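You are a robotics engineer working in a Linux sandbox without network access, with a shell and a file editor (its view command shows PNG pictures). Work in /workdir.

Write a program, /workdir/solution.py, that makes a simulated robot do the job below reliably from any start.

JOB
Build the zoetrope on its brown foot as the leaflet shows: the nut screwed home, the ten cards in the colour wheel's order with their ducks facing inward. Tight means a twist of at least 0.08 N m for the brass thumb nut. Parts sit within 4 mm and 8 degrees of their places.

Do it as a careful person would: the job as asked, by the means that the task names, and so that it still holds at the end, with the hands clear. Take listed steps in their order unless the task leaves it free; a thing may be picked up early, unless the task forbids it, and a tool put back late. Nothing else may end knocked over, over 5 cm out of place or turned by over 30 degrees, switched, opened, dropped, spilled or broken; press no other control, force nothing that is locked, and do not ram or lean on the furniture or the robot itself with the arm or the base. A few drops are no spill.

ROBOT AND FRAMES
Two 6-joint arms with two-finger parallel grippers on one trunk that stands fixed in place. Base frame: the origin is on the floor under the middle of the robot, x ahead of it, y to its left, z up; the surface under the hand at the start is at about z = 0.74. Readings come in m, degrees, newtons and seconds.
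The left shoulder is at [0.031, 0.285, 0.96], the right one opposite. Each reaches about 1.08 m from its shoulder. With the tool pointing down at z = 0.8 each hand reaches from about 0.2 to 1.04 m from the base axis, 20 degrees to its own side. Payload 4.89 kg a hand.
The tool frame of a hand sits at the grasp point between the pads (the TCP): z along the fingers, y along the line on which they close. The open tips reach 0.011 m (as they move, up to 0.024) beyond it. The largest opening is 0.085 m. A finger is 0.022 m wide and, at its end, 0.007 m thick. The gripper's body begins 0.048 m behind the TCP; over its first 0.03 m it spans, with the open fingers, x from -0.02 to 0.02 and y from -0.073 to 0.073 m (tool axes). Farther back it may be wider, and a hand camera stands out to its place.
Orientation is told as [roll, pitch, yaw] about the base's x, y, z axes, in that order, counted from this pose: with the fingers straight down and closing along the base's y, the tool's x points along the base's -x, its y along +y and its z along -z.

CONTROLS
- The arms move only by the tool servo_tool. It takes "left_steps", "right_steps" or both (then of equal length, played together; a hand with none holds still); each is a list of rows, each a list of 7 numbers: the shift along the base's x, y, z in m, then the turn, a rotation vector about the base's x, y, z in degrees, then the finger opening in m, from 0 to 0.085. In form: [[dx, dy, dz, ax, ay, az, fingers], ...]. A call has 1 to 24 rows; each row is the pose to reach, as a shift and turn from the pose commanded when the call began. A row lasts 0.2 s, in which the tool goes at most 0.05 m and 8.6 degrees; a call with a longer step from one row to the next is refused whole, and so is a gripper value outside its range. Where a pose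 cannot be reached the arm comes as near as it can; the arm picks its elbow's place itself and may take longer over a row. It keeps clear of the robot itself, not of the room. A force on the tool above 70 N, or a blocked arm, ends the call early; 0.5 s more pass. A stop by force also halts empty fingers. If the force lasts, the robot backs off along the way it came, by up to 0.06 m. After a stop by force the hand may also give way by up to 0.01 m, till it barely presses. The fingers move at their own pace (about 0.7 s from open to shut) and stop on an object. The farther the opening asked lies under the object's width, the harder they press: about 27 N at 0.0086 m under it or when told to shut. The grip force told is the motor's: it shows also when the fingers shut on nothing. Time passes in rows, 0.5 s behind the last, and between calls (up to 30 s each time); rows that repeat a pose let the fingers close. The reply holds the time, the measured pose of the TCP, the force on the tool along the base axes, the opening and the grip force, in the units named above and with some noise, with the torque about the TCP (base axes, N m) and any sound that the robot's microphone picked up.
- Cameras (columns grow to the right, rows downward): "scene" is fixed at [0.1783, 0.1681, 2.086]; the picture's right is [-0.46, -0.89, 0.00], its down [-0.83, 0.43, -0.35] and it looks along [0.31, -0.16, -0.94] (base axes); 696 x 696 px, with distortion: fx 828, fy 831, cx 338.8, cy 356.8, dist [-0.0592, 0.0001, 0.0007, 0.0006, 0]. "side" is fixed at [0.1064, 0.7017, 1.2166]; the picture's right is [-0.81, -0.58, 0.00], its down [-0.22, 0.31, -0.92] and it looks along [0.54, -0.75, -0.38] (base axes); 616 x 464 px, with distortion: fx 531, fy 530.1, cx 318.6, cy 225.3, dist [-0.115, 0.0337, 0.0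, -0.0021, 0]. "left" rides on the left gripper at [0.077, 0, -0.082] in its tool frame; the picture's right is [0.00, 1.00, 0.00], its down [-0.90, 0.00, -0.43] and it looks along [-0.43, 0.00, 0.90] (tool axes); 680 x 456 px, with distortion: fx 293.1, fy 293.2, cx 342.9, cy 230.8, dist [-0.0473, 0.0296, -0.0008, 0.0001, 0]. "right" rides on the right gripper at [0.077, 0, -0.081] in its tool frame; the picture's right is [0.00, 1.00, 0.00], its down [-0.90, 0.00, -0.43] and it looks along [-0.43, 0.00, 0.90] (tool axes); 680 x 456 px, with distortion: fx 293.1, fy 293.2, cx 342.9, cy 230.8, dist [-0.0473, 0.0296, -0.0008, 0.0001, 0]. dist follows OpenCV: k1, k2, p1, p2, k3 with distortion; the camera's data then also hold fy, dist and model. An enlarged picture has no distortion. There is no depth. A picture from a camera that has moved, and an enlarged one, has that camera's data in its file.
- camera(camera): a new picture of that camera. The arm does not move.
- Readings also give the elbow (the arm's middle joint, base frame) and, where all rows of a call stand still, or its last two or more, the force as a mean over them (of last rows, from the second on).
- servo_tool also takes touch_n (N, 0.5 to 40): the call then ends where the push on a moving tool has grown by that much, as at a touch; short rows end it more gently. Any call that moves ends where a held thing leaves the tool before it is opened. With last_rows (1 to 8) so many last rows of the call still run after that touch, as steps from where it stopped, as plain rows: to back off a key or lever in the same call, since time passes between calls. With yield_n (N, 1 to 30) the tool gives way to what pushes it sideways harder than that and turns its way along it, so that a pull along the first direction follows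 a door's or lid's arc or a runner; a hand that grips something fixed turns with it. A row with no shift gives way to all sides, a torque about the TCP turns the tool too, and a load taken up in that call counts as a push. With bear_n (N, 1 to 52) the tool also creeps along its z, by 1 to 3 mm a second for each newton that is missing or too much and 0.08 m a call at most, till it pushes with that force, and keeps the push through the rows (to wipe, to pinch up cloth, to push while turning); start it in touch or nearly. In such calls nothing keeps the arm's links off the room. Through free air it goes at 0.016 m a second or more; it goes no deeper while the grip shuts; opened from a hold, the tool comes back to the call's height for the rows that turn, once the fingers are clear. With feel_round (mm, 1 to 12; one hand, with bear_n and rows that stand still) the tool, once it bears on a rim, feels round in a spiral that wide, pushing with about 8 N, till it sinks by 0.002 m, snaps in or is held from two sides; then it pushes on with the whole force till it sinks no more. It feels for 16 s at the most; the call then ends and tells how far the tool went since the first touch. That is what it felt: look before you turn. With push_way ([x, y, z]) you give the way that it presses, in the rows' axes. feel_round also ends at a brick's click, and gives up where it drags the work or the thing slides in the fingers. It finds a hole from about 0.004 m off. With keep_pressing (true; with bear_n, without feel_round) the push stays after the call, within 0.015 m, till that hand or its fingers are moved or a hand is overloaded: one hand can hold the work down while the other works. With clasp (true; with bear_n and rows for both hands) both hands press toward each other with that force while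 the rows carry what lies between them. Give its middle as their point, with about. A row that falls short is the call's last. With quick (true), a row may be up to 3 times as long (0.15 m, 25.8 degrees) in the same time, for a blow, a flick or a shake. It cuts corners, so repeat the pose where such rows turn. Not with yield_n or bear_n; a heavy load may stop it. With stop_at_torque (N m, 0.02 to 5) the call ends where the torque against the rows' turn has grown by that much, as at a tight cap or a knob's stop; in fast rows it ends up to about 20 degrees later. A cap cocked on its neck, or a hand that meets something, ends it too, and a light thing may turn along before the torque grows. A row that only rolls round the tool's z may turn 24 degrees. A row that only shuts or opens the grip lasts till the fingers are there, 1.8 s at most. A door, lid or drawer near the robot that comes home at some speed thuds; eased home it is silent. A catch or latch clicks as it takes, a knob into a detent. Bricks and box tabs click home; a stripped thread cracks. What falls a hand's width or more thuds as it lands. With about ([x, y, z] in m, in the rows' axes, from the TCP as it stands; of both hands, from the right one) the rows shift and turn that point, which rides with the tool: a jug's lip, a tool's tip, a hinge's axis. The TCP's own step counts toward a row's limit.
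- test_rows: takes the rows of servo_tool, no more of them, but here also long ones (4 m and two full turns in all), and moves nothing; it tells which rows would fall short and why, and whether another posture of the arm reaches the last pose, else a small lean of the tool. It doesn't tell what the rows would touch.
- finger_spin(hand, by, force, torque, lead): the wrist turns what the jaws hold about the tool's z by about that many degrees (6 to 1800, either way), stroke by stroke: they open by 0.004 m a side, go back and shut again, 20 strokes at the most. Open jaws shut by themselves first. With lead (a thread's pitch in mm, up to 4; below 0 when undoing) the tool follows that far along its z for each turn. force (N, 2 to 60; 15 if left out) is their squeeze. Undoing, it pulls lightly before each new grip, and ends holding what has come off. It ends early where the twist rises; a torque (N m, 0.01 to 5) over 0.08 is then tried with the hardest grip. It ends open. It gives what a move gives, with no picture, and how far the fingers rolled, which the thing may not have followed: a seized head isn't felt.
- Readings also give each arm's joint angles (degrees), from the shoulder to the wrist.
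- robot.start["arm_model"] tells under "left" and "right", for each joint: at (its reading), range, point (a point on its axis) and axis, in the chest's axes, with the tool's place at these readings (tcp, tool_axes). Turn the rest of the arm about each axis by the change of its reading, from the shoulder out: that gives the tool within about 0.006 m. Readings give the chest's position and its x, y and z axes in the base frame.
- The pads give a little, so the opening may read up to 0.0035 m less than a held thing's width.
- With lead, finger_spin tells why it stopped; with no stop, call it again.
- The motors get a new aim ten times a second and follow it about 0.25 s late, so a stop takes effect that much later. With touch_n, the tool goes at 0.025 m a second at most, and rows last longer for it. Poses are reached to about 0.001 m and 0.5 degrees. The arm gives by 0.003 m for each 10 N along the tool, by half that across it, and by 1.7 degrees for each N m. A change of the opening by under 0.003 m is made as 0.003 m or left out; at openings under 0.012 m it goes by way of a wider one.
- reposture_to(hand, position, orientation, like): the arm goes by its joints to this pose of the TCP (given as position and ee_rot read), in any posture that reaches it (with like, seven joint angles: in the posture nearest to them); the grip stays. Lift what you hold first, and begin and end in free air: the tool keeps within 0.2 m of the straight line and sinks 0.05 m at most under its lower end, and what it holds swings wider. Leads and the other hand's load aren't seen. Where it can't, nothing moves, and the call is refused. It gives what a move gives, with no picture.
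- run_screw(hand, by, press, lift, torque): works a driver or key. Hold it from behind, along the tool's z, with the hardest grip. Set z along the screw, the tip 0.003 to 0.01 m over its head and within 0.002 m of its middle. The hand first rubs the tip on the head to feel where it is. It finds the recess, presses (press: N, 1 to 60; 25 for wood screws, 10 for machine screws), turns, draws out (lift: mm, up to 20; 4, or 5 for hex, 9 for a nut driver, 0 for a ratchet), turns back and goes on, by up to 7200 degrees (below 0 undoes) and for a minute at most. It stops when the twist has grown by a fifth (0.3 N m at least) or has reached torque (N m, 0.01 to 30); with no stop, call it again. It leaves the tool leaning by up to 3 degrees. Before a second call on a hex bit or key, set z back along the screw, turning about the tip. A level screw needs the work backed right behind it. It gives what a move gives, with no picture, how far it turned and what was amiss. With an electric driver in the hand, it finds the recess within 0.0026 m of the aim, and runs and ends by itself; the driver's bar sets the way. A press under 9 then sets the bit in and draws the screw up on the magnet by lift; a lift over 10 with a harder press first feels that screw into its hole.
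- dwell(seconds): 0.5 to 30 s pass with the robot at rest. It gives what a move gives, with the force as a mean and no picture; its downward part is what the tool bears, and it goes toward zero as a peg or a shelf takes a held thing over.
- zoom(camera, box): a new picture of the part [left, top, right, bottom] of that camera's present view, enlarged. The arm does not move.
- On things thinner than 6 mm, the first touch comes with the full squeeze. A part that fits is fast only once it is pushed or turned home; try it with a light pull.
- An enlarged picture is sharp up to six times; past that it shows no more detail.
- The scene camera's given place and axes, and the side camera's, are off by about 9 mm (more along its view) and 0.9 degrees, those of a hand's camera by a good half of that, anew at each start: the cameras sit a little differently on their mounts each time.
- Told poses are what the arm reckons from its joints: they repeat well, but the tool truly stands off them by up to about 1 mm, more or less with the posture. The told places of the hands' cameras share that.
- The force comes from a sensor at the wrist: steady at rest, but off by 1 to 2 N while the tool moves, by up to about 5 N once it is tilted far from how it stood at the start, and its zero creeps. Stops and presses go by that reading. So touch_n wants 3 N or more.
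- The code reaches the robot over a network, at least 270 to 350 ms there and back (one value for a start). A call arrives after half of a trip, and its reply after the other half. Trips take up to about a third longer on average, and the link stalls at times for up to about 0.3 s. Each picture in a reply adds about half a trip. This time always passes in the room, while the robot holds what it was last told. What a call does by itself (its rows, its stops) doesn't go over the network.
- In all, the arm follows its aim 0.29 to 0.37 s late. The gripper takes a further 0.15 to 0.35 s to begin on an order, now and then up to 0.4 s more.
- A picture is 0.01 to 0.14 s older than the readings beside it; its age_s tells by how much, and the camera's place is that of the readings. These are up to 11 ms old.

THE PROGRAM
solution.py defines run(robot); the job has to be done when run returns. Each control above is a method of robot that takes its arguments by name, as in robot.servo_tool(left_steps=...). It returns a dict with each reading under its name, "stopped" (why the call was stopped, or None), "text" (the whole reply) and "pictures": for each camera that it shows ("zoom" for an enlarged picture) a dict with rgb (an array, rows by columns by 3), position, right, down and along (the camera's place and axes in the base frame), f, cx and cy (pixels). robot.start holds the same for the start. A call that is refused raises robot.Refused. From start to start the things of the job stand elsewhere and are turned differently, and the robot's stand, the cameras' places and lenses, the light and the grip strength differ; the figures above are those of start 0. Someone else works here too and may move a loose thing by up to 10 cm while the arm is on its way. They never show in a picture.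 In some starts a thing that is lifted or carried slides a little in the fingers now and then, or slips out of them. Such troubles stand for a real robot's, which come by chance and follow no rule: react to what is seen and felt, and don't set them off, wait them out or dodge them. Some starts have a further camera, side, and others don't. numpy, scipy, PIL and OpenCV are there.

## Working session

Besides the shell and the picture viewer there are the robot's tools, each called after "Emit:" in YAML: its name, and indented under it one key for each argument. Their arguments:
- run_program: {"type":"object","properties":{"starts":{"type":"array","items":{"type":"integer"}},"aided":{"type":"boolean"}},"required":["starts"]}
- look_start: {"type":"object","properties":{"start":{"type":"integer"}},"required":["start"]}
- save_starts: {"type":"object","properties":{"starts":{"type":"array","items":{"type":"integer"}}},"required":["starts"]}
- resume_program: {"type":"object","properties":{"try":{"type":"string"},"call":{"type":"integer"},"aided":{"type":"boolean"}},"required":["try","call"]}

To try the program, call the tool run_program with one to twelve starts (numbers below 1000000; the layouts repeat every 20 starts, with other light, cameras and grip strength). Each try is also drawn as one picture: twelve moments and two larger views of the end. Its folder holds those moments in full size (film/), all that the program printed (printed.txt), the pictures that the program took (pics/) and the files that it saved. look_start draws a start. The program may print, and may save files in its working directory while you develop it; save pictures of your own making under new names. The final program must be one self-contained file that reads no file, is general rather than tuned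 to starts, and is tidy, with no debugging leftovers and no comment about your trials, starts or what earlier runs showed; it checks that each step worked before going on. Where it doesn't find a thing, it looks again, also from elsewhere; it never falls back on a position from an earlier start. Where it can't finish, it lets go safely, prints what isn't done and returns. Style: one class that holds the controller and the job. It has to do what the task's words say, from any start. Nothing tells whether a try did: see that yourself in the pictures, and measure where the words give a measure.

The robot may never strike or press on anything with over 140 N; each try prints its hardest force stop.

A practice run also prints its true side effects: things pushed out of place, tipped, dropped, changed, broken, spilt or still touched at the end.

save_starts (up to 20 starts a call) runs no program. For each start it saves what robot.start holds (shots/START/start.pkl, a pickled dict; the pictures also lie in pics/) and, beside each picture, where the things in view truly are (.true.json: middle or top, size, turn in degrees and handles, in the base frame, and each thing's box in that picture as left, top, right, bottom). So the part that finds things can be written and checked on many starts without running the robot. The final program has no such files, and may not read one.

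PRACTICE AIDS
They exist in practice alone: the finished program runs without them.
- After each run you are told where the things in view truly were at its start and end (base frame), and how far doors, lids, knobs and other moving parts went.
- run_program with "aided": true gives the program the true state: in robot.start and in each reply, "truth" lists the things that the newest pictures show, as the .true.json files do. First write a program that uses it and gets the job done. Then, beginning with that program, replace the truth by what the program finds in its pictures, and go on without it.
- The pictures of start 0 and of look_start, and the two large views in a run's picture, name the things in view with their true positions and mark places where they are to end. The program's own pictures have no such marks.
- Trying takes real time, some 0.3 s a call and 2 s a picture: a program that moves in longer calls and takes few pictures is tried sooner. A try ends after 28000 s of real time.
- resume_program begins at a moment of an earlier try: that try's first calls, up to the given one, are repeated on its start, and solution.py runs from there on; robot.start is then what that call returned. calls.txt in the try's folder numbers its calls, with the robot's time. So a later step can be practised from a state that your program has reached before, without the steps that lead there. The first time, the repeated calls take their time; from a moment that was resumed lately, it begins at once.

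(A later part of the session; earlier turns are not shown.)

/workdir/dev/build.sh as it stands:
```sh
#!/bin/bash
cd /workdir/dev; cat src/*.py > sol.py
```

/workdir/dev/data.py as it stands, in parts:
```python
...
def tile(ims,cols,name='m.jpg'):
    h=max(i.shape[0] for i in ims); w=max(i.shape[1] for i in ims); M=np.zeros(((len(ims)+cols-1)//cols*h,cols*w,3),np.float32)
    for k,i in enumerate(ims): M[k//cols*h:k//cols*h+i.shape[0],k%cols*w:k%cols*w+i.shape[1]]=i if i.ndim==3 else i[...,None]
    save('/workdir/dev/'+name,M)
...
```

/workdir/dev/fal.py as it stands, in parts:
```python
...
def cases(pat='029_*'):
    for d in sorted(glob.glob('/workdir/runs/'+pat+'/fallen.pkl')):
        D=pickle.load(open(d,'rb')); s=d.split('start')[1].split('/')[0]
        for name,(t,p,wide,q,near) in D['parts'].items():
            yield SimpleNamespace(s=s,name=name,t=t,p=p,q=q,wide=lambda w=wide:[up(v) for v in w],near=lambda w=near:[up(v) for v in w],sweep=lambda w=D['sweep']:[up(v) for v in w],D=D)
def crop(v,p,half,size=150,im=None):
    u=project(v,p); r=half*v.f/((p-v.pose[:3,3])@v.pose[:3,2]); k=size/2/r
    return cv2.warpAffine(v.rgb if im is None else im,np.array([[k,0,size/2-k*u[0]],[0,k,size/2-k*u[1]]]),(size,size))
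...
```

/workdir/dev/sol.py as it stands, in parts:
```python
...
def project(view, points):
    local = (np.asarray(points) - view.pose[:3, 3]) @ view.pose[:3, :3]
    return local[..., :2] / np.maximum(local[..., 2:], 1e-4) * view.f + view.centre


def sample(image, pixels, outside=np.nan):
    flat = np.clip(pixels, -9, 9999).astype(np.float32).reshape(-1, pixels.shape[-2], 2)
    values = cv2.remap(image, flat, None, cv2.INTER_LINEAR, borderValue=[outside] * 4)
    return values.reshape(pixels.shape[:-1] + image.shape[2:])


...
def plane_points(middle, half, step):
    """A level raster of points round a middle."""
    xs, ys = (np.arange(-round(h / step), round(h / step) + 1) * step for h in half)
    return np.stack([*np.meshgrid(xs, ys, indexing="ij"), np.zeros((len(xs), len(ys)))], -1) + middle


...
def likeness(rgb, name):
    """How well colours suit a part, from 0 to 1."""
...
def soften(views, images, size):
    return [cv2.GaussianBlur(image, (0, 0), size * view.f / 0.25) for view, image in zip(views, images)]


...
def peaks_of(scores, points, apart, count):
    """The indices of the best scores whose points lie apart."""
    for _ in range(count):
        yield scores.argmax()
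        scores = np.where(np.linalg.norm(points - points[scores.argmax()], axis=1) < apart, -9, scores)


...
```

```bash
cd /workdir/dev; sed -n 390,763p src/c_job.py
```

```text
        radii = np.array([0.026, 0.033, 0.04])[:, None, None]
        sectors = [WHEEL + radii * heading(np.array([-8.0, 0.0, 8.0]) - 36 * k) for k in range(10)]
        for back in (0.04, 0.08, 0.0):
            self.travel("left", self.viewpoint("left", WHEEL + [-back, -0.02, 0.27]))
            view = self.look("left")
            names, worst = name_colours([tones(np.median(sample(view.rgb, project(view, sector), 0.0), (0, 1)))
                                         for sector in sectors], 1)
            print('wheel', names, round(worst, 2))  #DBG
            if worst < 0.45:
                return names
        raise RuntimeError("the colour wheel could not be read")

    def read_drum(self, hand, count, doubt=0.2):
        """Looks down into the drum and notes where cards stand in it; returns the drum's pose.

        Unless the picture shows so many cards in a row, the fingers feel for those that it leaves in doubt.
        """
        near = self.close_up(hand, self.look_down_axis(hand, 0.31, 12), self.axis + 0.09 * UP, 0.09)
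        slots = cards_in_drum(near, self.axis)
        drum = pose(self.axis + DRUM * UP, turn(min(slots)))
        ways = [way for way, (sign, _) in slots.items() if sign > 0]
        if len(ways) != count or len(row_ends(ways)) > 1:
            ways = [way for way, (sign, _) in slots.items()
                    if sign > doubt or sign > -doubt / 2 and self.reseat_card(hand, drum, way)]
        self.standing = {way: slots[way][1] for way in ways}
        self.say(hand, 'standing', self.standing)  #DBG
        return drum if ways else fit_disc(near, drum, [0.0015, 0.0015, 0.0005, 0.8, 0.8, 20])[0]

    def swing(self, hand, degrees):
        """Turns the drum by the card that the hand holds in it."""
        here, pivot = self.tool(hand), pose(self.axis)
        shares = (1 - np.cos(np.linspace(0, np.pi, max(11, int(abs(degrees) / 3)))[1:])) / 2
        return self.play(hand, [pivot @ pose(rotation=turn(degrees * share)) @ inverse(pivot) @ here
                                for share in (*shares, 1)])

    def leave_card(self, hand, opening=0.013):
        self.set_fingers(hand, opening)
        self.move(hand, self.tool(hand) @ pose([0, 0, -CARD_PINCH - 0.012]), step=0.012, settle=0)

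    def reseat_card(self, hand, drum, way, swing=0.0):
        """Pinches a card in the drum, which leans it inward, and turns the drum by it if asked; False if none is there."""
        slot = slot_pose(drum, way)
        tools = [slot @ top_grip(0.016, yaw) for yaw in (0, 180)]
        tool = min(tools, key=lambda option: abs(tool_angles(option)[0] + swing / 2))
        self.opening[hand] = 0.024
        self.travel(hand, tool @ pose([0, 0, -0.03]), 0.17, settle=2)
        self.look(hand)
        there = not self.bring(hand, np.eye(4), tool, 0.008, 0.0006, touch_n=4)
        if not there:
            self.set_fingers(hand, 0.0)
            there = self.holds(hand, "card")
            self.say(hand, 'pinched', round(way))  #DBG
            if swing and there:
                self.move(hand, self.tool(hand) @ pose([0, 0, 0.009]), step=0.0015, touch_n=4)
                self.swing(hand, swing)
        self.leave_card(hand, 0.016)
        return there

    def next_slot(self, hand, order):
        """Notes which cards are in, and has the next one's slot near the station; returns its bearing."""
        count = sum(colour in self.done for colour in order)
        for doubt in (0.2, 0.2, 0.3, 0.4, 0.6, 0.6):
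            drum = self.read_drum(hand, count, doubt)
            ends = row_ends(self.standing)
            if len(ends) > 1:
                continue
            self.done = [step for step in self.done if step not in order] + order[:len(self.standing)]
            if not ends:
                return bearing(slot_pose(drum, STATION)[:3, 3] - self.axis)
            off = wrap(STATION + 36 - ends[0])
            if abs(off) < 18:
                return STATION - off
            self.reseat_card(hand, drum, ends[0], np.clip(off, -90, 90))
        raise RuntimeError("the cards in the drum are not as they should be")

    def take_card(self, colour):
        """Grips a card in the rack with the right hand."""
        place = self.rack.pop(colour)
        tool, self.last_held = place @ top_grip(), place[:3, 3]
        self.opening["right"] = opening_for("card")
        self.travel("right", shifted(tool, 0.04 * UP), 0.155, settle=2, apart=0.15)
        self.look("right")
        if not self.grip("right", "card", place, tool):
            return False
        self.held["right"] = pose([0, 0, self.tool("right")[2, 3] - RACK_FLOOR], DOWN)
        return True

    def measure_card(self, watch, edge_on):
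        """Finds where the card sits in the right hand's fingers, by a view of its face and one of its edge."""
        guess = self.carried("right")
        near = self.close_up("left", watch, apply(guess, 0.025 * UP), 0.06)
        motions = raster(spread(0.008, 0.001), 0, np.arange(-0.028, 0.01, 0.001), 0, spread(12, 2), 0)
        place, _, share = fit_card(near, guess, motions, [0.005, 0.0002, 0.02, 0.2, 8, 0.2])
        place, _, edge = fit_card_edge(edge_on, place if share > 0.4 else guess)
        self.say("right", 'card', (six_of(inverse(guess) @ place) * [1e3, 1e3, 1e3, 57.3, 57.3, 57.3]).round(1), 'share %.2f %.2f' % (share, edge))  #DBG
        self.held["right"] = inverse(self.tool("right")) @ place

    def insert_card(self, watch, way):
        """Puts the right hand's card into the slot at this bearing; returns that slot, or None if the card is lost."""
        hand, guess = "right", pose(self.axis + DRUM * UP, turn(way))
        outside = shifted(slot_pose(guess, way), 0.028 * UP + 0.02 * heading(way))
        for attempt in range(6):
            if not self.move(hand, self.tool(hand) @ pose([0, 0, -0.016]), step=0.005, settle=0):
                tool = outside @ inverse(self.held[hand])
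                self.travel(hand, tool, tool[2, 3] + 0.028, settle=2, apart=0.15)
            if not self.holds(hand, "card"):
                return None
            near = self.close_up(hand, self.look(hand), self.axis + (DRUM + RIM) * UP, 0.095)
            drum, _, share = fit_disc(near, guess, [0.0015, 0.0015, 0.0005, 0.8, 0.8, 20])
            self.say(hand, 'drum', (drum[:3, 3] * 1000).round(1), 'yaw %.1f tilt %.1f share %.2f' % (wrap(bearing(drum[:3, 0]) - way, 36), tilt_of(drum), share))  #DBG
            slot = slot_pose(drum, way)
            self.measure_card(watch, near)
            aim = slot @ pose([0, (0, 0, 0.0008, -0.0008, 0.0016, -0.0016)[attempt], 0.012])
            if self.bring(hand, self.held[hand], aim, 0.008, touch_n=4):
                self.move(hand, self.carried(hand) @ pose([0, 0, -0.0135]) @ inverse(self.held[hand]),
                          step=0.0015, touch_n=4)
            self.say(hand, 'in slot', ((inverse(slot) @ self.carried(hand))[:3, 3] * 1000).round(1))  #DBG
            if not self.holds(hand, "card"):
                return None
            if np.linalg.norm((self.carried(hand) - slot)[:3, 3]) < 0.0025:
                return slot
        raise RuntimeError("a card would not go into its slot")

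    def set_card(self, colour, watch, way, last):
        """Puts the held card in and turns the next slot to the station; True if it is then seen to stand there."""
        slot = self.insert_card(watch, way)
        if slot is None:
            self.set_fingers("right", opening_for("card"))
            return False
        stopped = not last and self.swing("right", STATION + 36 - bearing(slot[:3, 3] - self.axis))
        place = self.carried("right")
        self.leave_card("right")
        seen = card_colour(self.close_up("left", watch, place[:3, 3], 0.06), place, (0.013, 0.015, 0.017))
        print('   seen', colour, seen, None if seen is None else colour_miss(seen, colour, 0.8).round(2))  #DBG
        return not stopped and seen is not None and colour_miss(seen, colour, 0.8) < 0.3

    def set_cards(self, order):
        for _ in range(10):
            way, watch = self.next_slot("right", order), None
            rest = [colour for colour in order if colour not in self.done]
            if not rest:
                return
            for colour in rest:
                if colour not in self.rack or not self.take_card(colour):
                    self.recover_card(colour)
                    self.view_spindle("left")
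                    way, watch = self.next_slot("left", order), None
                watch = watch or self.watch_from("left")
                if not self.set_card(colour, watch, way, colour == order[-1]):
                    self.say("right", 'ANOMALY', colour)  #DBG
                    break
                self.done.append(colour)
                way = STATION
        raise RuntimeError("the cards could not all be put in")

    def straighten_cards(self, hand):
        """Leans inward every card that leans out, where it would catch the band."""
        for _ in range(4):
            drum = self.read_drum(hand, len(COLOURS))
            ways = [way for way, lean in self.standing.items() if lean > 1.2]
            for way in ways:
                self.reseat_card(hand, drum, way)
            if not ways:
                return

    # ------------------------------------------------------------ a card that has fallen

    def circle_round(self, point, half, phase):
        """Close-ups of a place from five sides."""
        hand, views = "left" if point[1] > 0.1 else "right", []
        self.opening[hand] = WIDE
        middle = np.clip(-self.posture(hand, tool_pose(point))[1], -15, 15) + phase
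        yaws = middle + np.array([-130, -65, 0, 65, 130])
        for yaw in yaws if tool_angles(self.tool(hand))[0] < middle else yaws[::-1]:
            camera = np.minimum(point * [1, 1, 0] - 0.17 * heading(yaw) + 0.25 * UP, [0.2, 1, 1])
            self.travel(hand, self.within_reach(hand, self.viewpoint(hand, camera, yaw)), settle=2)
            views.append(self.close_up(hand, self.look(hand), point, half))
        return views

    def find_card(self, colour, near):
        """The pose of the middle of a card that has fallen near a place, and whether its way round is sure."""
        slots = [pose([x, y, RACK_FLOOR], turn(90)) @ CARD_MIDDLE for x, ys in RACK_ROWS.items() for y in ys]
        for wide, phase in ((0.14, 12), (0.18, -20), (0.24, 0)):
            middle, views = pose(near * [1, 1, 0]), []
            for half, turned, enough in ((wide, phase, 0.8), (0.07, -phase, 0.42)):
                views += self.circle_round(middle[:3, 3], half, turned)
                middle, share = search_card(views[-5:], colour, middle[:3, 3], [middle, *slots], self.other_cards())
                self.note(colour, views[-5:], near, middle, share)  #DBG
                if share > enough:
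                    return right_way_round(views, colour, middle)
        raise RuntimeError(f"the {colour} card fell and was not found")

    def plan_rescue(self, middle, sure, failed):
        """The best hold on a fallen card, and whether it is fit for the drum or for handing over."""
        holds = [("card", ["right"], face_grips(middle, [0], [0], [0], [0]), True),
                 ("width", ["left"], edge_grips("width", middle, (90, 105, 120, 240, 255, 270), (-0.5, -0.25, 0)), True)]
        holds = holds * sure + [(name, HANDS, edge_grips(name, middle, range(0, 360, 5), spread(1.04, 0.08)), False)
                                for name in ("width", "length")]
        holds.append(("card", HANDS, face_grips(middle, range(0, 360, 90), (0, 180), (-1, 0, 1), (-20, 0, 20)), False))
        best = None, False
        for name, hands, options, ready in holds:
            options = [(tool, cost + 3 * (not ready) + 2 * sum(np.abs(tool - old).max() < 0.2 for old in failed))
                       for tool, cost in options if tilt_of(tool) > 133]
            plan = self.plan_grip(name, options, hands, best[0])
            best = best if plan is best[0] else (plan, ready)
        return best

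    def way_out(self, hand):
        """The shortest free shift of the hand that lifts its card and takes it out from under the drum."""
        tool, points = self.tool(hand), self.obstacles()
        card = apply(self.carried(hand) @ CARD_MIDDLE, card_rim(step=0.006)[:, :3])
        points = cKDTree(points[np.linalg.norm(points - tool[:3, 3], axis=1) < 0.16])

        def trouble(shift):
            there = card + shift
            under = (np.linalg.norm((there - self.axis)[:, :2], axis=1) < DISC_RADIUS + 0.003) & (there[:, 2] < DRUM)
            gaps = np.array([(points.query(card + share * shift)[0].min(),
                              self.clearance(hand, shifted(tool, share * shift), self.width(hand), points.data))
                             for share in (0.25, 0.5, 0.75, 1)])
            return (np.hypot(*shift[:2]) + 0.2 * under.any() + 0.1 * (terrain(there, False) < 0).mean()
                    + 5 * np.maximum(0, 0.008 - gaps).sum())

        return min((length * heading(way) + height * UP for length in np.arange(0, 0.1, 0.015)
                    for way in range(0, 360, 20 if length else 360) for height in (0.022, 0.008)), key=trouble)

    def hand_over(self):
        """Passes the card that the left hand holds by its width to the right hand; True if that then holds it."""
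        held = self.held["left"]
        lean = 45 + np.degrees(np.arcsin(held[2, 2])) / 2
        card = pose([-0.07, 0.15, 0.13], turn(-25, lean) @ turn(0 if held[2, 1] < 0 else 180))
        self.make_room("right", pose(self.axis))
        if not self.loaded("left") or self.travel("left", card @ inverse(held), 0.2, settle=2, apart=0):
            return False
        card = self.carried("left")
        self.opening["right"] = 0.026
        self.travel("right", card @ top_grip(-0.03), 0.24, apart=0)
        if not self.loaded("left") or not self.grip("right", "card", card, card @ top_grip()):
            return False
        self.held["right"] = inverse(top_grip())
        self.set_fingers("left", 0.056)
        self.move("left", self.tool("left") @ pose([0, 0, -0.07]), step=0.02)
        return self.loaded("right")

    def recover_card(self, colour):
        """Gets a fallen card back into the right hand, by way of a free spot and the left hand if need be."""
        failed = []
        for _ in range(10):
            middle, sure = self.find_card(colour, self.last_held)
            plan, ready = self.plan_rescue(middle, sure, failed)
            if plan is None:
                break
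            hand, self.last_held = plan.hand, middle[:3, 3]
            self.opening[hand] = opening_for(plan.name)
            self.travel(hand, plan.tool @ pose([0, 0, -0.07]), 0.17, settle=2)
            self.look(hand)
            if self.grip(hand, plan.name, middle @ inverse(CARD_MIDDLE), plan.tool):
                shift = self.way_out(hand)
                self.say(hand, 'lift', (shift * 1000).round())  #DBG
                self.move(hand, shifted(self.tool(hand), shift), step=0.005, touch_n=5)
            if not self.loaded(hand):
                failed.append(plan.tool)
            elif ready and (hand == "right" or self.hand_over()):
                return
            elif self.loaded(hand):
                self.lay_down(hand)
        raise RuntimeError(f"the {colour} card fell and could not be taken up again")

    # ------------------------------------------------------------ band

    def measure_band(self, hand, watch, slack):
        """Finds where the band sits in the fingers, by both hands' cameras."""
        view = self.look(hand)
        guess = view.tool @ self.held[hand]
        place, _, share = fit_band([view, self.close_up(other_hand(hand), watch, guess[:3, 3], 0.1)], guess, slack)
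        self.say(hand, 'band held', (six_of(inverse(guess) @ place) * [1e3, 1e3, 1e3, 57.3, 57.3, 57.3]).round(1), (place[:3, 3] * 1000).round(1), 'tilt %.1f share %.2f' % (tilt_of(place), share))  #DBG
        if share > 0.2:
            self.held[hand] = inverse(view.tool) @ place

    def lower_band(self, hand, watch):
        """Lowers the held band over the cards as far as the fingers can go; True if it is round them all."""
        goal = self.level_goal(hand, self.axis + (CARD_TOPS + 0.022) * UP)
        for _ in range(2):
            tool = goal @ inverse(self.held[hand])
            self.travel(hand, tool, tool[2, 3], settle=2, apart=0.1)
            if not self.holds(hand, "band"):
                return False
            self.measure_band(hand, watch, [0.01, 0.01, 0.01, 8, 8, 1e-3])
        if self.bring(hand, self.held[hand], shifted(goal, -0.019 * UP), touch_n=4):
            room = apply(self.tool(hand), [0, 0, tip_reach(0)])[2] - CARD_TOPS - 0.0015
            self.move(hand, shifted(self.tool(hand), -room * UP), step=0.002, touch_n=3)
        if not self.holds(hand, "band"):
            return False
        self.measure_band(hand, watch, [0.003, 0.003, 0.006, 5, 5, 1e-3])
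        return apply(self.carried(hand), circle(BAND_INNER, 0)[:, :3])[:, 2].max() < CARD_TOPS - 0.006

    def put_on_band(self, hand, watch):
        """Lets the held band down over the cards, unless it is lost on the way."""
        for _ in range(3):
            if self.lower_band(hand, watch) or not self.holds(hand, "band"):
                self.set_fingers(hand, 0.016)
                self.move(hand, self.rise(hand, 0.19), step=0.02)
                return
            self.move(hand, shifted(self.tool(hand), 0.04 * UP), step=0.01)
            self.make_room(hand, pose(self.axis))
            self.straighten_cards(other_hand(hand))
            watch = self.watch_from(other_hand(hand))
        raise RuntimeError("the band would not go over the cards")

    def band_on_drum(self):
        """The band's pose if it lies on the drum, at its place or caught on the cards; else None."""
        views = [self.watch_from(hand) for hand in HANDS]
        views = [self.close_up(hand, view, self.axis + 0.08 * UP, 0.11) for hand, view in zip(HANDS, views)]
        guesses = [pose(self.axis + height * UP) for height in (BAND_SEAT, CARD_TOPS)]
        guesses += [pose(self.axis + 0.09 * UP, lean) for lean in leanings([20])]
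        place, _, share = best_of([fit_band(views, guess, [0.006, 0.006, 0.01, 6, 6, 1e-3]) for guess in guesses])
        self.say("right", 'band on drum', (place[:3, 3] * 1000).round(1), 'tilt %.1f share %.2f' % (tilt_of(place), share))  #DBG
        return place if share > 0.22 else None

    def set_band(self):
        caught = None
        self.straighten_cards("right")
        for _ in range(6):
            hand = self.pick("band", caught)
            if hand is None:
                continue
            self.put_on_band(hand, self.watch_from(other_hand(hand)))
            caught = self.band_on_drum()
            if caught is not None and caught[2, 3] < BAND_SEAT + 0.004 and tilt_of(caught) < 4:
                return
        raise RuntimeError("the band could not be put on")

    # ------------------------------------------------------------ the whole job

    def build(self):
        self.set_up()
        self.read_rack()
        self.travel("right", self.within_reach("right", tool_pose([0.09, -0.2, 0.23])))
        self.survey.append(self.look("right"))
        self.take_stock()
        self.view_spindle("right")
        for name in PARTS:
            hand = self.mount_part(name)
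            self.done.append(name)
        self.screw_nut(hand)
        self.done.append("tightening")
        order = self.read_wheel()
        self.set_cards(order)
        self.set_band()
        self.done.append("band")
        self.set_cards(order)

    def clear_hands(self):
        """Sets down whatever is still held and takes both hands away from the work."""
        for hand in self.board:
            if self.loaded(hand):
                self.lay_down(hand)
            elif not self.opening[hand]:
                self.set_fingers(hand, self.width(hand) + 0.012)
        for hand in self.board:
            self.park(hand)

    def run(self):
        for stage in (self.build, self.clear_hands):
            try:
                stage()
            except (RuntimeError, self.robot.Refused) as trouble:
                print("Stopped:", trouble)
        missing = [step + " card" * (step in COLOURS) for step in (*PARTS, "tightening", *COLOURS, "band")
                   if step not in self.done]
        print("Not done: " + ", ".join(missing) if missing else "The zoetrope is built.")


def run(robot):
    Zoetrope(robot).run()
```

```bash
cd /workdir/dev; cat harness.py; echo ------; cat wrap028.py; echo ------; cat wrap029.py; echo ------; cat fal.py; echo ------; cat t54.py; echo -----; cat t52.py; echo ----; cat show.sh; cat data.py | head -40
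```

```text
import pickle, time, os, glob, json, numpy as np, cv2
def read_log(path):
    out=[]
    with open(path,'rb') as f:
        while True:
            try: e=pickle.load(f)
            except EOFError: return out
            if isinstance(e,list): return e
            out.append(e)
class Rec:
    """records replies; optionally replays the first n of an earlier log, then goes live"""
    def __init__(s,robot=None,replay=None,n=None,out='log.pkl'):
        s.r=robot; s.f=open(out,'wb') if robot is not None else None; s.k=0; s.t0=time.time()
        s.old=read_log(replay) if replay else None
        s.n=n if n is not None else (len(s.old)-1 if s.old else 0)
        s.start=s.unpack(s.old[0][2]) if s.old else robot.start
        s.put(s.old[0] if s.old else ('start',{},s.pack(s.start))); s.truth={}; s.note(s.start)
        s.Refused=robot.Refused if robot is not None else type('Refused',(Exception,),{})
    def put(s,e):
        if s.f: pickle.dump(e,s.f); s.f.flush()
    def note(s,r):
        s.now=r.get('truth') or []
        for t in s.now: s.truth[t['name']]=t
        if s.f and s.k>s.n and any(w in r.get('text','') for w in('sound','heard','thud','crack','click')): print('SOUND',s.k,r['text'][-160:].replace('\n','|'))
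    def pack(s,r):
        r=dict(r); r['pictures']={k:{**P,'rgb':cv2.imencode('.png',np.ascontiguousarray(P['rgb']),[cv2.IMWRITE_PNG_COMPRESSION,1])[1]} for k,P in (r.get('pictures') or {}).items()}; return r
    @staticmethod
    def unpack(r):
        r=dict(r); r['pictures']={k:{**P,'rgb':cv2.imdecode(P['rgb'],1)} for k,P in r['pictures'].items()}; return r
    def __getattr__(s,name):
        if name.startswith('__'): raise AttributeError(name)
        def f(**k):
            s.k+=1
            if s.old and s.k<=s.n:
                e=s.old[s.k]
                if e[0]!=name: raise EOFError(f'replay diverged at {s.k}: {e[0]} recorded, {name} asked')
                s.put(e); r=s.unpack(e[2])
            elif s.r is None: raise EOFError('end of log')
            else:
                r=getattr(s.r,name)(**k); s.put((name,k,s.pack(r)))
            s.note(r); return r
        return f
    def save(s):
        s.f.close(); print('real %.0f calls %d'%(time.time()-s.t0,s.k))
class Dropper:
    """lets go of the held thing after so many further rows, as a slip would"""
    def __init__(s,robot): s.r=robot; s.start=robot.start; s.Refused=robot.Refused; s.left=None; s.w={}
    def __getattr__(s,name): return getattr(s.r,name)
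    def servo_tool(s,**k):
        h='left' if 'left_steps' in k else 'right'; rows=k[h+'_steps']
        if s.left is not None and s.hand==h and rows[0][6]<s.w[h]:
            if s.left<len(rows):
                n=s.left; s.left=None; rows=rows+[rows[-1]]*3; grip=rows[0][6]
                rows=rows[:n]+[r[:6]+[max(.013,s.w[h]+.008)] for r in rows[n:n+3]]
                s.r.servo_tool(**{h+'_steps':rows[:24]}); r=dict(s.r.servo_tool(**{h+'_steps':[[0]*6+[grip]]*5})); r['stopped']='INJECTED drop'; s.w[h]=r[h+'_grip_width']; return r
            s.left-=len(rows)
        r=s.r.servo_tool(**k); s.w[h]=r[h+'_grip_width']; return r
------
import sys, traceback, pickle, copy
sys.path.insert(0,'/workdir/dev')
from sol028 import *
from harness import Rec, Dropper
np.set_printoptions(precision=4,suppress=True,linewidth=200,legacy='1.25')
NAMES=dict(bead='bearing bead',disc='drum disc',washer='thick washer',nut='brass thumb nut',band='drum band')
class Z(Zoetrope):
    drops={}
    def C(self):
        C=np.array(self.robot.truth['zoetrope foot']['centre'])-self.axis; C[2]=.756; return C
    def true(self,name):
        t=self.robot.truth.get(NAMES[name]); return t and ((np.array(t['centre'])-self.C())*1000).round().tolist()+[t['yaw'],t['tilt']]
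    def grip(self,hand,name,*a):
        ok=super().grip(hand,name,*a)
        if ok and self.drops.get(name):
            self.drops[name]-=1; self.dropper.hand=hand; self.dropper.left=int(self.rng.integers(4,16)); print('ARM',name,self.dropper.left)
        return ok
    def measure(self,hand,name,near):
        p=super().measure(hand,name,near); print('   TRUE',name,self.true(name)); return p
    def sweep(self):
        super().sweep(); print('   SWEPT',{n:self.true(n) for n in NAMES if n not in self.done})
    def build(self):
        self.drops=dict(bead=2,disc=2,washer=2,nut=2,band=2)
        self.set_up(); self.read_rack()
        self.travel("right", self.within_reach("right", tool_pose([0.09, -0.2, 0.23])))
        self.survey.append(self.look("right")); self.take_stock(); self.view_spindle("right")
        for name in PARTS:
            try: self.mount_part(name); print('MOUNTED',name,self.true(name))
            except RuntimeError as e:
                print('FAILED',name,e,self.true(name)); self.dropper.left=None; self.clear_hands()
                if name=='disc': return
            self.done.append(name)
        for _ in range(4):
            hand=self.pick('band')
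            if hand is None: continue
            tool=self.level_goal(hand, self.axis + (CARD_TOPS + 0.022) * UP)@inverse(self.held[hand])
            self.travel(hand,tool,tool[2,3],settle=2,apart=.1)
            if self.loaded(hand): print('MOUNTED band'); break
            self.set_fingers(hand,.016); self.move(hand,self.rise(hand,.19))
def run(robot):
    keep=sys.stdout; sys.stdout=open('dbg.txt','w',buffering=1); msg='ok'
    d=Dropper(robot); r=Rec(d); z=Z(r); z.dropper=d; z.rng=np.random.default_rng(int(abs(r.start['left_position'][0])*1e6+abs(r.start['right_position'][1])*1e4))
    try: z.run()
    except Exception as e: traceback.print_exc(file=sys.stdout); msg=repr(e)
    r.save(); sys.stdout=keep; print(msg, z.done[-1:])
------
import sys, traceback, pickle, copy
sys.path.insert(0,'/workdir/dev')
from sol028b import *
from harness import Rec, Dropper
np.set_printoptions(precision=4,suppress=True,linewidth=200,legacy='1.25')
NAMES=dict(bead='bearing bead',disc='drum disc',washer='thick washer',nut='brass thumb nut',band='drum band')
def pk(v):
    v=copy.copy(v); v.rgb=cv2.imencode('.png',np.clip(v.rgb*.7,0,255).round().astype(np.uint8))[1]; v.hidden=cv2.imencode('.png',v.hidden.astype(np.uint8))[1]; return v
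class Z(Zoetrope):
    def true(self,name):
        t=self.robot.truth.get(NAMES[name]); return t and {**t,'p':np.array(t['centre'])-self.C}
    def build(self):
        self.set_up(); self.read_rack()
        self.travel("right", self.within_reach("right", tool_pose([0.09, -0.2, 0.23])))
        self.survey.append(self.look("right")); self.take_stock(); self.view_spindle("right")
        self.C=np.array(self.robot.truth['zoetrope foot']['centre'])-self.axis; self.C[2]=.756
        R=self.rng; where={}
        for name in ('bead','disc')[:int(R.choice([0,1,2,2]))]: self.mount_part(name); self.done.append(name)
        names=[n for n in ('bead','washer','nut','disc','band') if n not in self.done and (n!='band' or 'disc' in self.done)]
        for name in names:
            try: hand=self.pick(name) or self.pick(name)
            except RuntimeError as e: print(e); continue
            if hand is None: continue
            big=name in('disc','band')
            p=self.axis+R.uniform(.025 if big else 0,.07 if big else .15)*heading(R.uniform(0,180) if big else R.uniform(-100,100))+(.125 if name!='band' else .14)*UP
            if name=='band': tool=self.level_goal(hand,p)@inverse(self.held[hand])
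            else: tool=self.within_reach(hand,tool_pose(p+.04*UP,R.uniform(-60,60),0,0 if big else R.uniform(-44,-25)))
            self.travel(hand,tool,tool[2,3],settle=2); self.set_fingers(hand,self.width(hand)+.014); where[name]=p
            self.move(hand,self.rise(hand,.2))
        self.sweep(); out=dict(sweep=[pk(v) for v in self.survey],done=list(self.done),rack=self.rack,axis=self.axis,board=self.board,mount=self.mount,parts={})
        for name,p in where.items():
            t=self.true(name); q=t['p']+R.normal(0,.006,3); big=name in('disc','band')
            wide=self.circle_round(p*[1,1,0],.14,12); near=self.circle_round(q,.11 if big else .05,-12); t=self.true(name)
            print('TRUE',name,(t['p']*1000).round(),t['yaw'],t['tilt'],'from',(p*1000).round())
            out['parts'][name]=(t,p*[1,1,0],[pk(v) for v in wide],q,[pk(v) for v in near])
        pickle.dump(out,open('fallen.pkl','wb'))
def run(robot):
    keep=sys.stdout; sys.stdout=open('dbg.txt','w',buffering=1); msg='ok'
    d=Dropper(robot); r=Rec(d); z=Z(r); z.dropper=d; z.rng=np.random.default_rng(int(abs(r.start['left_position'][0])*1e6+abs(r.start['right_position'][1])*1e4))
    try: z.run()
    except Exception as e: traceback.print_exc(file=sys.stdout); msg=repr(e)
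    r.save(); sys.stdout=keep; print(msg, z.done[-1:])
------
from data import *
import copy
def up(v):
    v=copy.copy(v); v.rgb=cv2.imdecode(v.rgb,1).astype(np.float32)/.7; v.hidden=cv2.imdecode(v.hidden,0).astype(np.float32); return v
def cases(pat='029_*'):
    for d in sorted(glob.glob('/workdir/runs/'+pat+'/fallen.pkl')):
        D=pickle.load(open(d,'rb')); s=d.split('start')[1].split('/')[0]
        for name,(t,p,wide,q,near) in D['parts'].items():
            yield SimpleNamespace(s=s,name=name,t=t,p=p,q=q,wide=lambda w=wide:[up(v) for v in w],near=lambda w=near:[up(v) for v in w],sweep=lambda w=D['sweep']:[up(v) for v in w],D=D)
def crop(v,p,half,size=150,im=None):
    u=project(v,p); r=half*v.f/((p-v.pose[:3,3])@v.pose[:3,2]); k=size/2/r
    return cv2.warpAffine(v.rgb if im is None else im,np.array([[k,0,size/2-k*u[0]],[0,k,size/2-k*u[1]]]),(size,size))
if __name__=='__main__':
    ims=[]
    for c in cases():
        if c.name in('disc','band') or (c.t['tilt']<5 and c.t['p'][2]<.01) or c.name!='nut' and c.t['tilt']>175 and c.t['p'][2]<.01: continue
        V=c.near(); ims+=[crop(v,c.t['p'],.024,130) for v in V]; print(c.s,c.name,c.t['tilt'],end='; ')
    tile(ims,10)
------
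from fal import *
import time
from multiprocessing import Pool
C=[c for c in cases(sys.argv[2] if len(sys.argv)>2 else '029_*') if c.name in sys.argv[1].split(',')]
def job(i):
    c=C[i]; out='%s %-6s t%3d'%(c.s,c.name,c.t['tilt'])
    for V,p in ((c.wide(),c.p),(c.near(),c.q)):
        t0=time.time(); F=list((search_hoop if c.name in('band','disc') else search_ring)(V,c.name,p)); P,_,sh=best_of(F)
        mid=lambda P:apply(P,shape_of(c.name)[:,2].max()/2*UP)
        other=max([f[2] for f in F if np.linalg.norm(mid(f[0])-mid(P))>.006]+[0]); flip=max([f[2] for f in F if np.linalg.norm(mid(f[0])-mid(P))<.006 and f[0][:3,2]@P[:3,2]<0]+[0])
        out+=' | err %5.1f tilt %3.0f sh %.2f oth %.2f flip %.2f %.0fs'%(np.linalg.norm(mid(P)-c.t['p'])*1e3,tilt_of(P),sh,other,flip,time.time()-t0)
    return out
cv2.setNumThreads(1)
for o in Pool(2).imap(job,range(len(C))): print(o)
-----
import sys,io,contextlib,types,importlib
sys.path.insert(0,'/workdir/dev')
import numpy as np
from harness import Rec
def replay(wrap,run,hook=None,quiet=True):
    G={}; exec(open(f'/workdir/dev/{wrap}.py').read(),G)
    r=Rec(None,f'/workdir/runs/{run}/log.pkl'); z=G['Z'](r); z.dropper=types.SimpleNamespace(); z.f=open('/dev/null','wb')
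    z.rng=np.random.default_rng(int(abs(r.start['left_position'][0])*1e6+abs(r.start['right_position'][1])*1e4))
    if hook: hook(z,G)
    with contextlib.redirect_stdout(io.StringIO() if quiet else sys.stdout):
        try: z.run()
        except EOFError as e: print(e,file=sys.stderr)
    return z,G
if __name__=='__main__':
    K=[]
    def hook(z,G):
        old=z.plan_grip
        def f(name,options,*a): K.append((name,options)); return old(name,options,*a)
        z.plan_grip=f
    z,G=replay('wrap028','028_start2063',hook); globals().update({k:v for k,v in G.items() if not k.startswith('__')})
    name,options=K[-1]
    R=sorted([(z.spare_reach('left',t),z.spare_reach('left',t@pose([0,0,-.06])),z.spare_reach('left',shifted(t,.06*UP)),z.twist('left',t),*tool_angles(t),*t[:3,3]*1000) for t,c in options],reverse=True)
    print(np.array(R[:8]).round(3)); print(z.board['left'].round(3)); print(z.robot.start['chest position'] if 'chest position' in z.robot.start else [k for k in z.robot.start])
----
#!/bin/bash
for d in "$@"; do echo == $d; sed -n '/on spindle disc/,$p' /workdir/runs/$d/dbg.txt | grep -v -e '^   cand' -e 'drum scores' -e brought -e '^   seen' -e ' drum \[' -e 'on spindle disc' -e ' standing ' -e 'in slot' -e 'r card \[' | awk '/^plan/{p=$0; next} {if(p)print p; p=""; print}' | sed 's/| tcp \(\[[^]]*\]\).*F/\1 F/; s/np.float64//g; s/stopped in row [0-9]* ([a-z]* hand)://; s/the force on the tool changed[^[]*/touch /; s/; the commanded[^[]*/ /; s/array//; s/{.name.*yaw/yaw/; s/, .foot_top.*//; s/  */ /g' | grep -v 'r gripped card .* 7[345]\.[0-9 ]*\] F' | cut -c1-140; done
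import pickle,glob,sys
from sol import *
from harness import Rec
np.set_printoptions(precision=4,suppress=True,linewidth=170)
def save(n,im): cv2.imwrite(n,np.clip(np.nan_to_num(im),0,255).astype(np.uint8)[...,::-1])
def tile(ims,cols,name='m.jpg'):
    h=max(i.shape[0] for i in ims); w=max(i.shape[1] for i in ims); M=np.zeros(((len(ims)+cols-1)//cols*h,cols*w,3),np.float32)
    for k,i in enumerate(ims): M[k//cols*h:k//cols*h+i.shape[0],k%cols*w:k%cols*w+i.shape[1]]=i if i.ndim==3 else i[...,None]
    save('/workdir/dev/'+name,M)
def small(im,s): return cv2.resize(np.nan_to_num(im),None,fx=s,fy=s,interpolation=cv2.INTER_AREA if s<1 else cv2.INTER_CUBIC)
def load(d):
    L=pickle.load(open(d+'/log.pkl','rb')); out,sv=pickle.load(open(d+'/views.pkl','rb')); V=[]
    for tag,h,k,P,T,truth in out:
        v=make_view(Rec.unpack(L[k][2])['pictures']['zoom']); v.pose=P; v.tool=T; v.tag=tag; v.hand=h
        C=np.array(truth['zoetrope foot']['centre'])+[0.06,0,0]; C[2]=0.756
        v.truth={n:{**t,'p':np.array(t['centre'])-C} for n,t in truth.items() if 'centre' in t}
        w=[e[2][h+'_grip_width'] for e in L[:k] if h+'_grip_width' in e[2]][-1]
        v.hidden=np.zeros(v.rgb.shape[:2],np.float32)
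        for box in finger_boxes(w):
            cv2.fillConvexPoly(v.hidden,cv2.convexHull(np.clip(project(v,apply(v.tool,box_corners(box))),-9999,9999).astype(np.int32)),1.0)
        v.white=V[-1].white if 'zoom' in tag else white_of(v)
        V.append(v)
    return V
RUNS=sorted(glob.glob('/workdir/runs/010_*'))
def draw(v,outline,P,col=(255,0,0),im=None):
    im=v.rgb.copy() if im is None else im
    for u in project(v,apply(P,outline[:,:3])):
        if np.abs(u).max()<2000: cv2.circle(im,(int(round(u[0])),int(round(u[1]))),1,col,-1)
    return im
```

```bash
cd /workdir/dev; ./build.sh; export OMP_NUM_THREADS=1 OPENBLAS_NUM_THREADS=1; time python3 t54.py nut,disc,washer,bead
```

```text
2016 washer t 90 | err   0.5 tilt  90 sh 0.78 oth 0.39 flip 0.00 1s | err   0.4 tilt  90 sh 0.74 oth 0.37 flip 0.16 1s
2016 nut    t  0 | err   0.6 tilt   0 sh 0.68 oth 0.29 flip 0.50 2s | err   0.4 tilt   0 sh 0.78 oth 0.21 flip 0.48 2s
2018 washer t  0 | err   0.7 tilt   0 sh 0.65 oth 0.28 flip 0.00 1s | err   0.6 tilt   0 sh 0.87 oth 0.22 flip 0.18 1s
2018 nut    t180 | err   4.3 tilt   0 sh 0.55 oth 0.31 flip 0.50 2s | err   4.3 tilt   0 sh 0.53 oth 0.25 flip 0.53 2s
2028 washer t  1 | err   0.8 tilt   1 sh 0.54 oth 0.30 flip 0.00 1s | err   1.0 tilt  50 sh 0.17 oth 0.15 flip 0.00 1s
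2028 nut    t  1 | err   0.9 tilt   3 sh 0.43 oth 0.25 flip 0.36 2s | err   0.7 tilt   1 sh 0.67 oth 0.18 flip 0.44 2s
2040 washer t  0 | err 104.7 tilt  52 sh 0.30 oth 0.25 flip 0.00 1s | err  29.3 tilt  42 sh 0.23 oth 0.21 flip 0.00 1s
2040 nut    t180 | err   2.2 tilt  24 sh 0.33 oth 0.30 flip 0.30 2s | err   0.6 tilt 180 sh 0.55 oth 0.22 flip 0.54 2s
2047 washer t 90 | err   0.2 tilt  90 sh 0.53 oth 0.30 flip 0.27 1s | err   0.2 tilt  90 sh 0.60 oth 0.16 flip 0.00 2s
2047 nut    t  0 | err   2.1 tilt  53 sh 0.29 oth 0.29 flip 0.23 2s | err   7.7 tilt 116 sh 0.21 oth 0.21 flip 0.20 2s
2048 bead   t 90 | err   0.5 tilt  89 sh 0.62 oth 0.27 flip 0.61 1s | err   0.5 tilt  90 sh 0.77 oth 0.19 flip 0.17 1s
2048 washer t  0 | err   0.6 tilt   0 sh 0.62 oth 0.41 flip 0.22 1s | err   0.4 tilt   0 sh 0.87 oth 0.19 flip 0.00 1s
2048 nut    t  0 | err   2.0 tilt  44 sh 0.32 oth 0.27 flip 0.27 2s | err   0.5 tilt   0 sh 0.71 oth 0.20 flip 0.47 2s
2048 disc   t 54 | err   0.4 tilt  54 sh 0.65 oth 0.00 flip 0.00 1s | err  17.8 tilt  49 sh 0.22 oth 0.21 flip 0.00 2s
2052 washer t  0 | err   0.5 tilt   0 sh 0.63 oth 0.30 flip 0.00 1s | err   0.3 tilt   0 sh 0.82 oth 0.16 flip 0.24 1s
2052 nut    t 90 | err   0.5 tilt  88 sh 0.47 oth 0.35 flip 0.40 2s | err   0.4 tilt  90 sh 0.57 oth 0.21 flip 0.47 2s
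2052 disc   t 56 | err   0.5 tilt  56 sh 0.72 oth 0.25 flip 0.00 2s | err   0.5 tilt  56 sh 0.76 oth 0.30 flip 0.00 2s
2053 bead   t 90 | err   0.8 tilt  88 sh 0.76 oth 0.28 flip 0.31 1s | err   0.8 tilt  90 sh 0.71 oth 0.15 flip 0.17 1s
2053 washer t  0 | err   0.7 tilt   0 sh 0.60 oth 0.23 flip 0.24 1s | err   0.6 tilt   0 sh 0.74 oth 0.16 flip 0.18 1s
2053 nut    t 90 | err 474.6 tilt  56 sh 0.23 oth 0.22 flip 0.21 2s | err   0.5 tilt  89 sh 0.36 oth 0.18 flip 0.28 2s
2053 disc   t 47 | err   3.2 tilt  47 sh 0.35 oth 0.21 flip 0.00 2s | err  10.5 tilt  47 sh 0.28 oth 0.22 flip 0.00 2s
2077 washer t180 | err 261.1 tilt 100 sh 0.25 oth 0.23 flip 0.00 1s | err   0.8 tilt   0 sh 0.72 oth 0.15 flip 0.13 1s
2077 nut    t  0 | err   0.5 tilt   2 sh 0.52 oth 0.27 flip 0.40 2s | err  27.9 tilt  60 sh 0.21 oth 0.21 flip 0.20 2s
2077 disc   t 56 | err   0.7 tilt  56 sh 0.64 oth 0.18 flip 0.00 2s | err   0.5 tilt  56 sh 0.59 oth 0.00 flip 0.00 2s
2092 washer t  0 | err   0.4 tilt   0 sh 0.91 oth 0.20 flip 0.20 1s | err   0.4 tilt   0 sh 0.85 oth 0.18 flip 0.00 1s
2092 nut    t180 | err   0.5 tilt 179 sh 0.74 oth 0.38 flip 0.68 2s | err   0.6 tilt 180 sh 0.65 oth 0.22 flip 0.62 2s
2092 disc   t 42 | err   0.6 tilt  42 sh 0.71 oth 0.26 flip 0.00 1s | err   9.1 tilt  27 sh 0.30 oth 0.30 flip 0.00 2s
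real	0m44.937s
user	1m23.668s
sys	0m3.417s
```

```bash
cd /workdir/dev; cat > t56.py <<'E'
from fal import *
C=[c for c in cases() if (c.s,c.name) in (('2028','washer'),('2028','nut'),('2040','washer'),('2040','nut'),('2047','nut'),('2048','nut'),('2053','nut'),('2077','washer'),('2077','nut'))]
ims=[]
for c in C:
    for views,middle in ((c.wide(),c.p),(c.near(),c.q)):
        name=c.name
        images = [(likeness(view.rgb, name) * (1 - view.hidden)).astype(np.float32) for view in views]
        core, surround = (soften(views, images, size) for size in (0.005, 0.018))
        points = np.concatenate([plane_points(np.r_[middle[:2], z], (0.16, 0.16), 0.004) for z in np.arange(-0.01, 0.1, 0.008)])
        votes = sum(np.sqrt(sample(np.maximum(blob - round_it, 0), project(view, points), 0.0)) for view, blob, round_it in zip(views, core, surround))
        points=points.reshape(-1,3); P=list(peaks_of(votes.ravel(), points, 0.02, 4))
        print(c.s,name,(c.t['p']*1e3).round(),[(((points[p]-c.t['p'])*1e3).round().tolist(),round(float(votes.ravel()[p]),1)) for p in P[:3]])
    ims+=[crop(v,c.t['p'],.024,110) for v in views]+[crop(v,c.t['p'],.024,110,im=i*255) for v,i in zip(views,images)]
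tile(ims,10)
E
python3 t56.py
```

```text
2028 washer [-40. -29.  48.] [([4.0, -3.0, 6.0], 2.7), ([-68.0, 1.0, -58.0], 2.1), ([-60.0, 89.0, 6.0], 2.0)]
2028 washer [-40. -29.  48.] [([4.0, -3.0, 6.0], 3.3), ([20.0, -7.0, -18.0], 1.7), ([-56.0, 33.0, -10.0], 1.6)]
2028 nut [-3. 22. 61.] [([1.0, -1.0, -7.0], 3.2), ([1.0, 3.0, 17.0], 2.2), ([1.0, 11.0, -23.0], 1.4)]
2028 nut [-3. 22. 61.] [([1.0, -2.0, -7.0], 3.5), ([-11.0, 2.0, 9.0], 2.6), ([1.0, -14.0, 9.0], 1.7)]
2040 washer [-20.   1.  48.] [([-2.0, -5.0, -2.0], 2.1), ([-10.0, -129.0, -2.0], 1.9), ([-106.0, -29.0, 6.0], 1.8)]
2040 washer [-20.   1.  48.] [([3.0, 4.0, 6.0], 2.3), ([-81.0, -0.0, -10.0], 1.8), ([3.0, 16.0, 22.0], 1.8)]
2040 nut [69. 56.  7.] [([3.0, -1.0, -1.0], 3.4), ([-9.0, -1.0, 15.0], 2.4), ([7.0, 11.0, -17.0], 1.7)]
2040 nut [69. 56.  7.] [([3.0, 1.0, -1.0], 3.4), ([-9.0, -3.0, 15.0], 2.0), ([3.0, -11.0, -17.0], 1.8)]
2047 nut [38. 24.  7.] [([4.0, -3.0, 7.0], 2.9), ([4.0, -3.0, -17.0], 1.8), ([-8.0, 1.0, 23.0], 1.5)]
2047 nut [38. 24.  7.] [([1.0, -2.0, 7.0], 3.0), ([-3.0, 10.0, 23.0], 1.7), ([13.0, 2.0, -9.0], 1.5)]
2048 nut [ 36. -36.   7.] [([0.0, -1.0, -1.0], 2.7), ([4.0, 11.0, -17.0], 1.6), ([-12.0, -5.0, 15.0], 1.5)]
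2048 nut [ 36. -36.   7.] [([-1.0, 0.0, 7.0], 3.3), ([11.0, 0.0, -9.0], 2.5), ([-13.0, -4.0, 23.0], 1.6)]
2053 nut [116. 451.  -3.] [([-207.0, -403.0, 97.0], 0.2), ([-127.0, -451.0, 33.0], 0.2), ([-115.0, -439.0, -7.0], 0.2)]
2053 nut [116. 451.  -3.] [([2.0, -1.0, 1.0], 2.4), ([-10.0, -5.0, 17.0], 1.6), ([6.0, -17.0, 17.0], 1.2)]
2077 washer [ 39. 214.   4.] [([-76.0, -345.0, 42.0], 1.7), ([0.0, -253.0, 90.0], 1.6), ([-152.0, -341.0, -6.0], 1.5)]
2077 washer [ 39. 214.   4.] [([1.0, -1.0, 2.0], 3.8), ([13.0, -5.0, -14.0], 2.3), ([-11.0, -1.0, 18.0], 1.9)]
2077 nut [-41.  80.   7.] [([0.0, -1.0, 7.0], 2.7), ([12.0, -1.0, -9.0], 2.1), ([-12.0, 3.0, 23.0], 1.8)]
2077 nut [-41.  80.   7.] [([3.0, -2.0, 7.0], 2.5), ([7.0, -6.0, -17.0], 1.6), ([-9.0, 6.0, 23.0], 1.5)]
```

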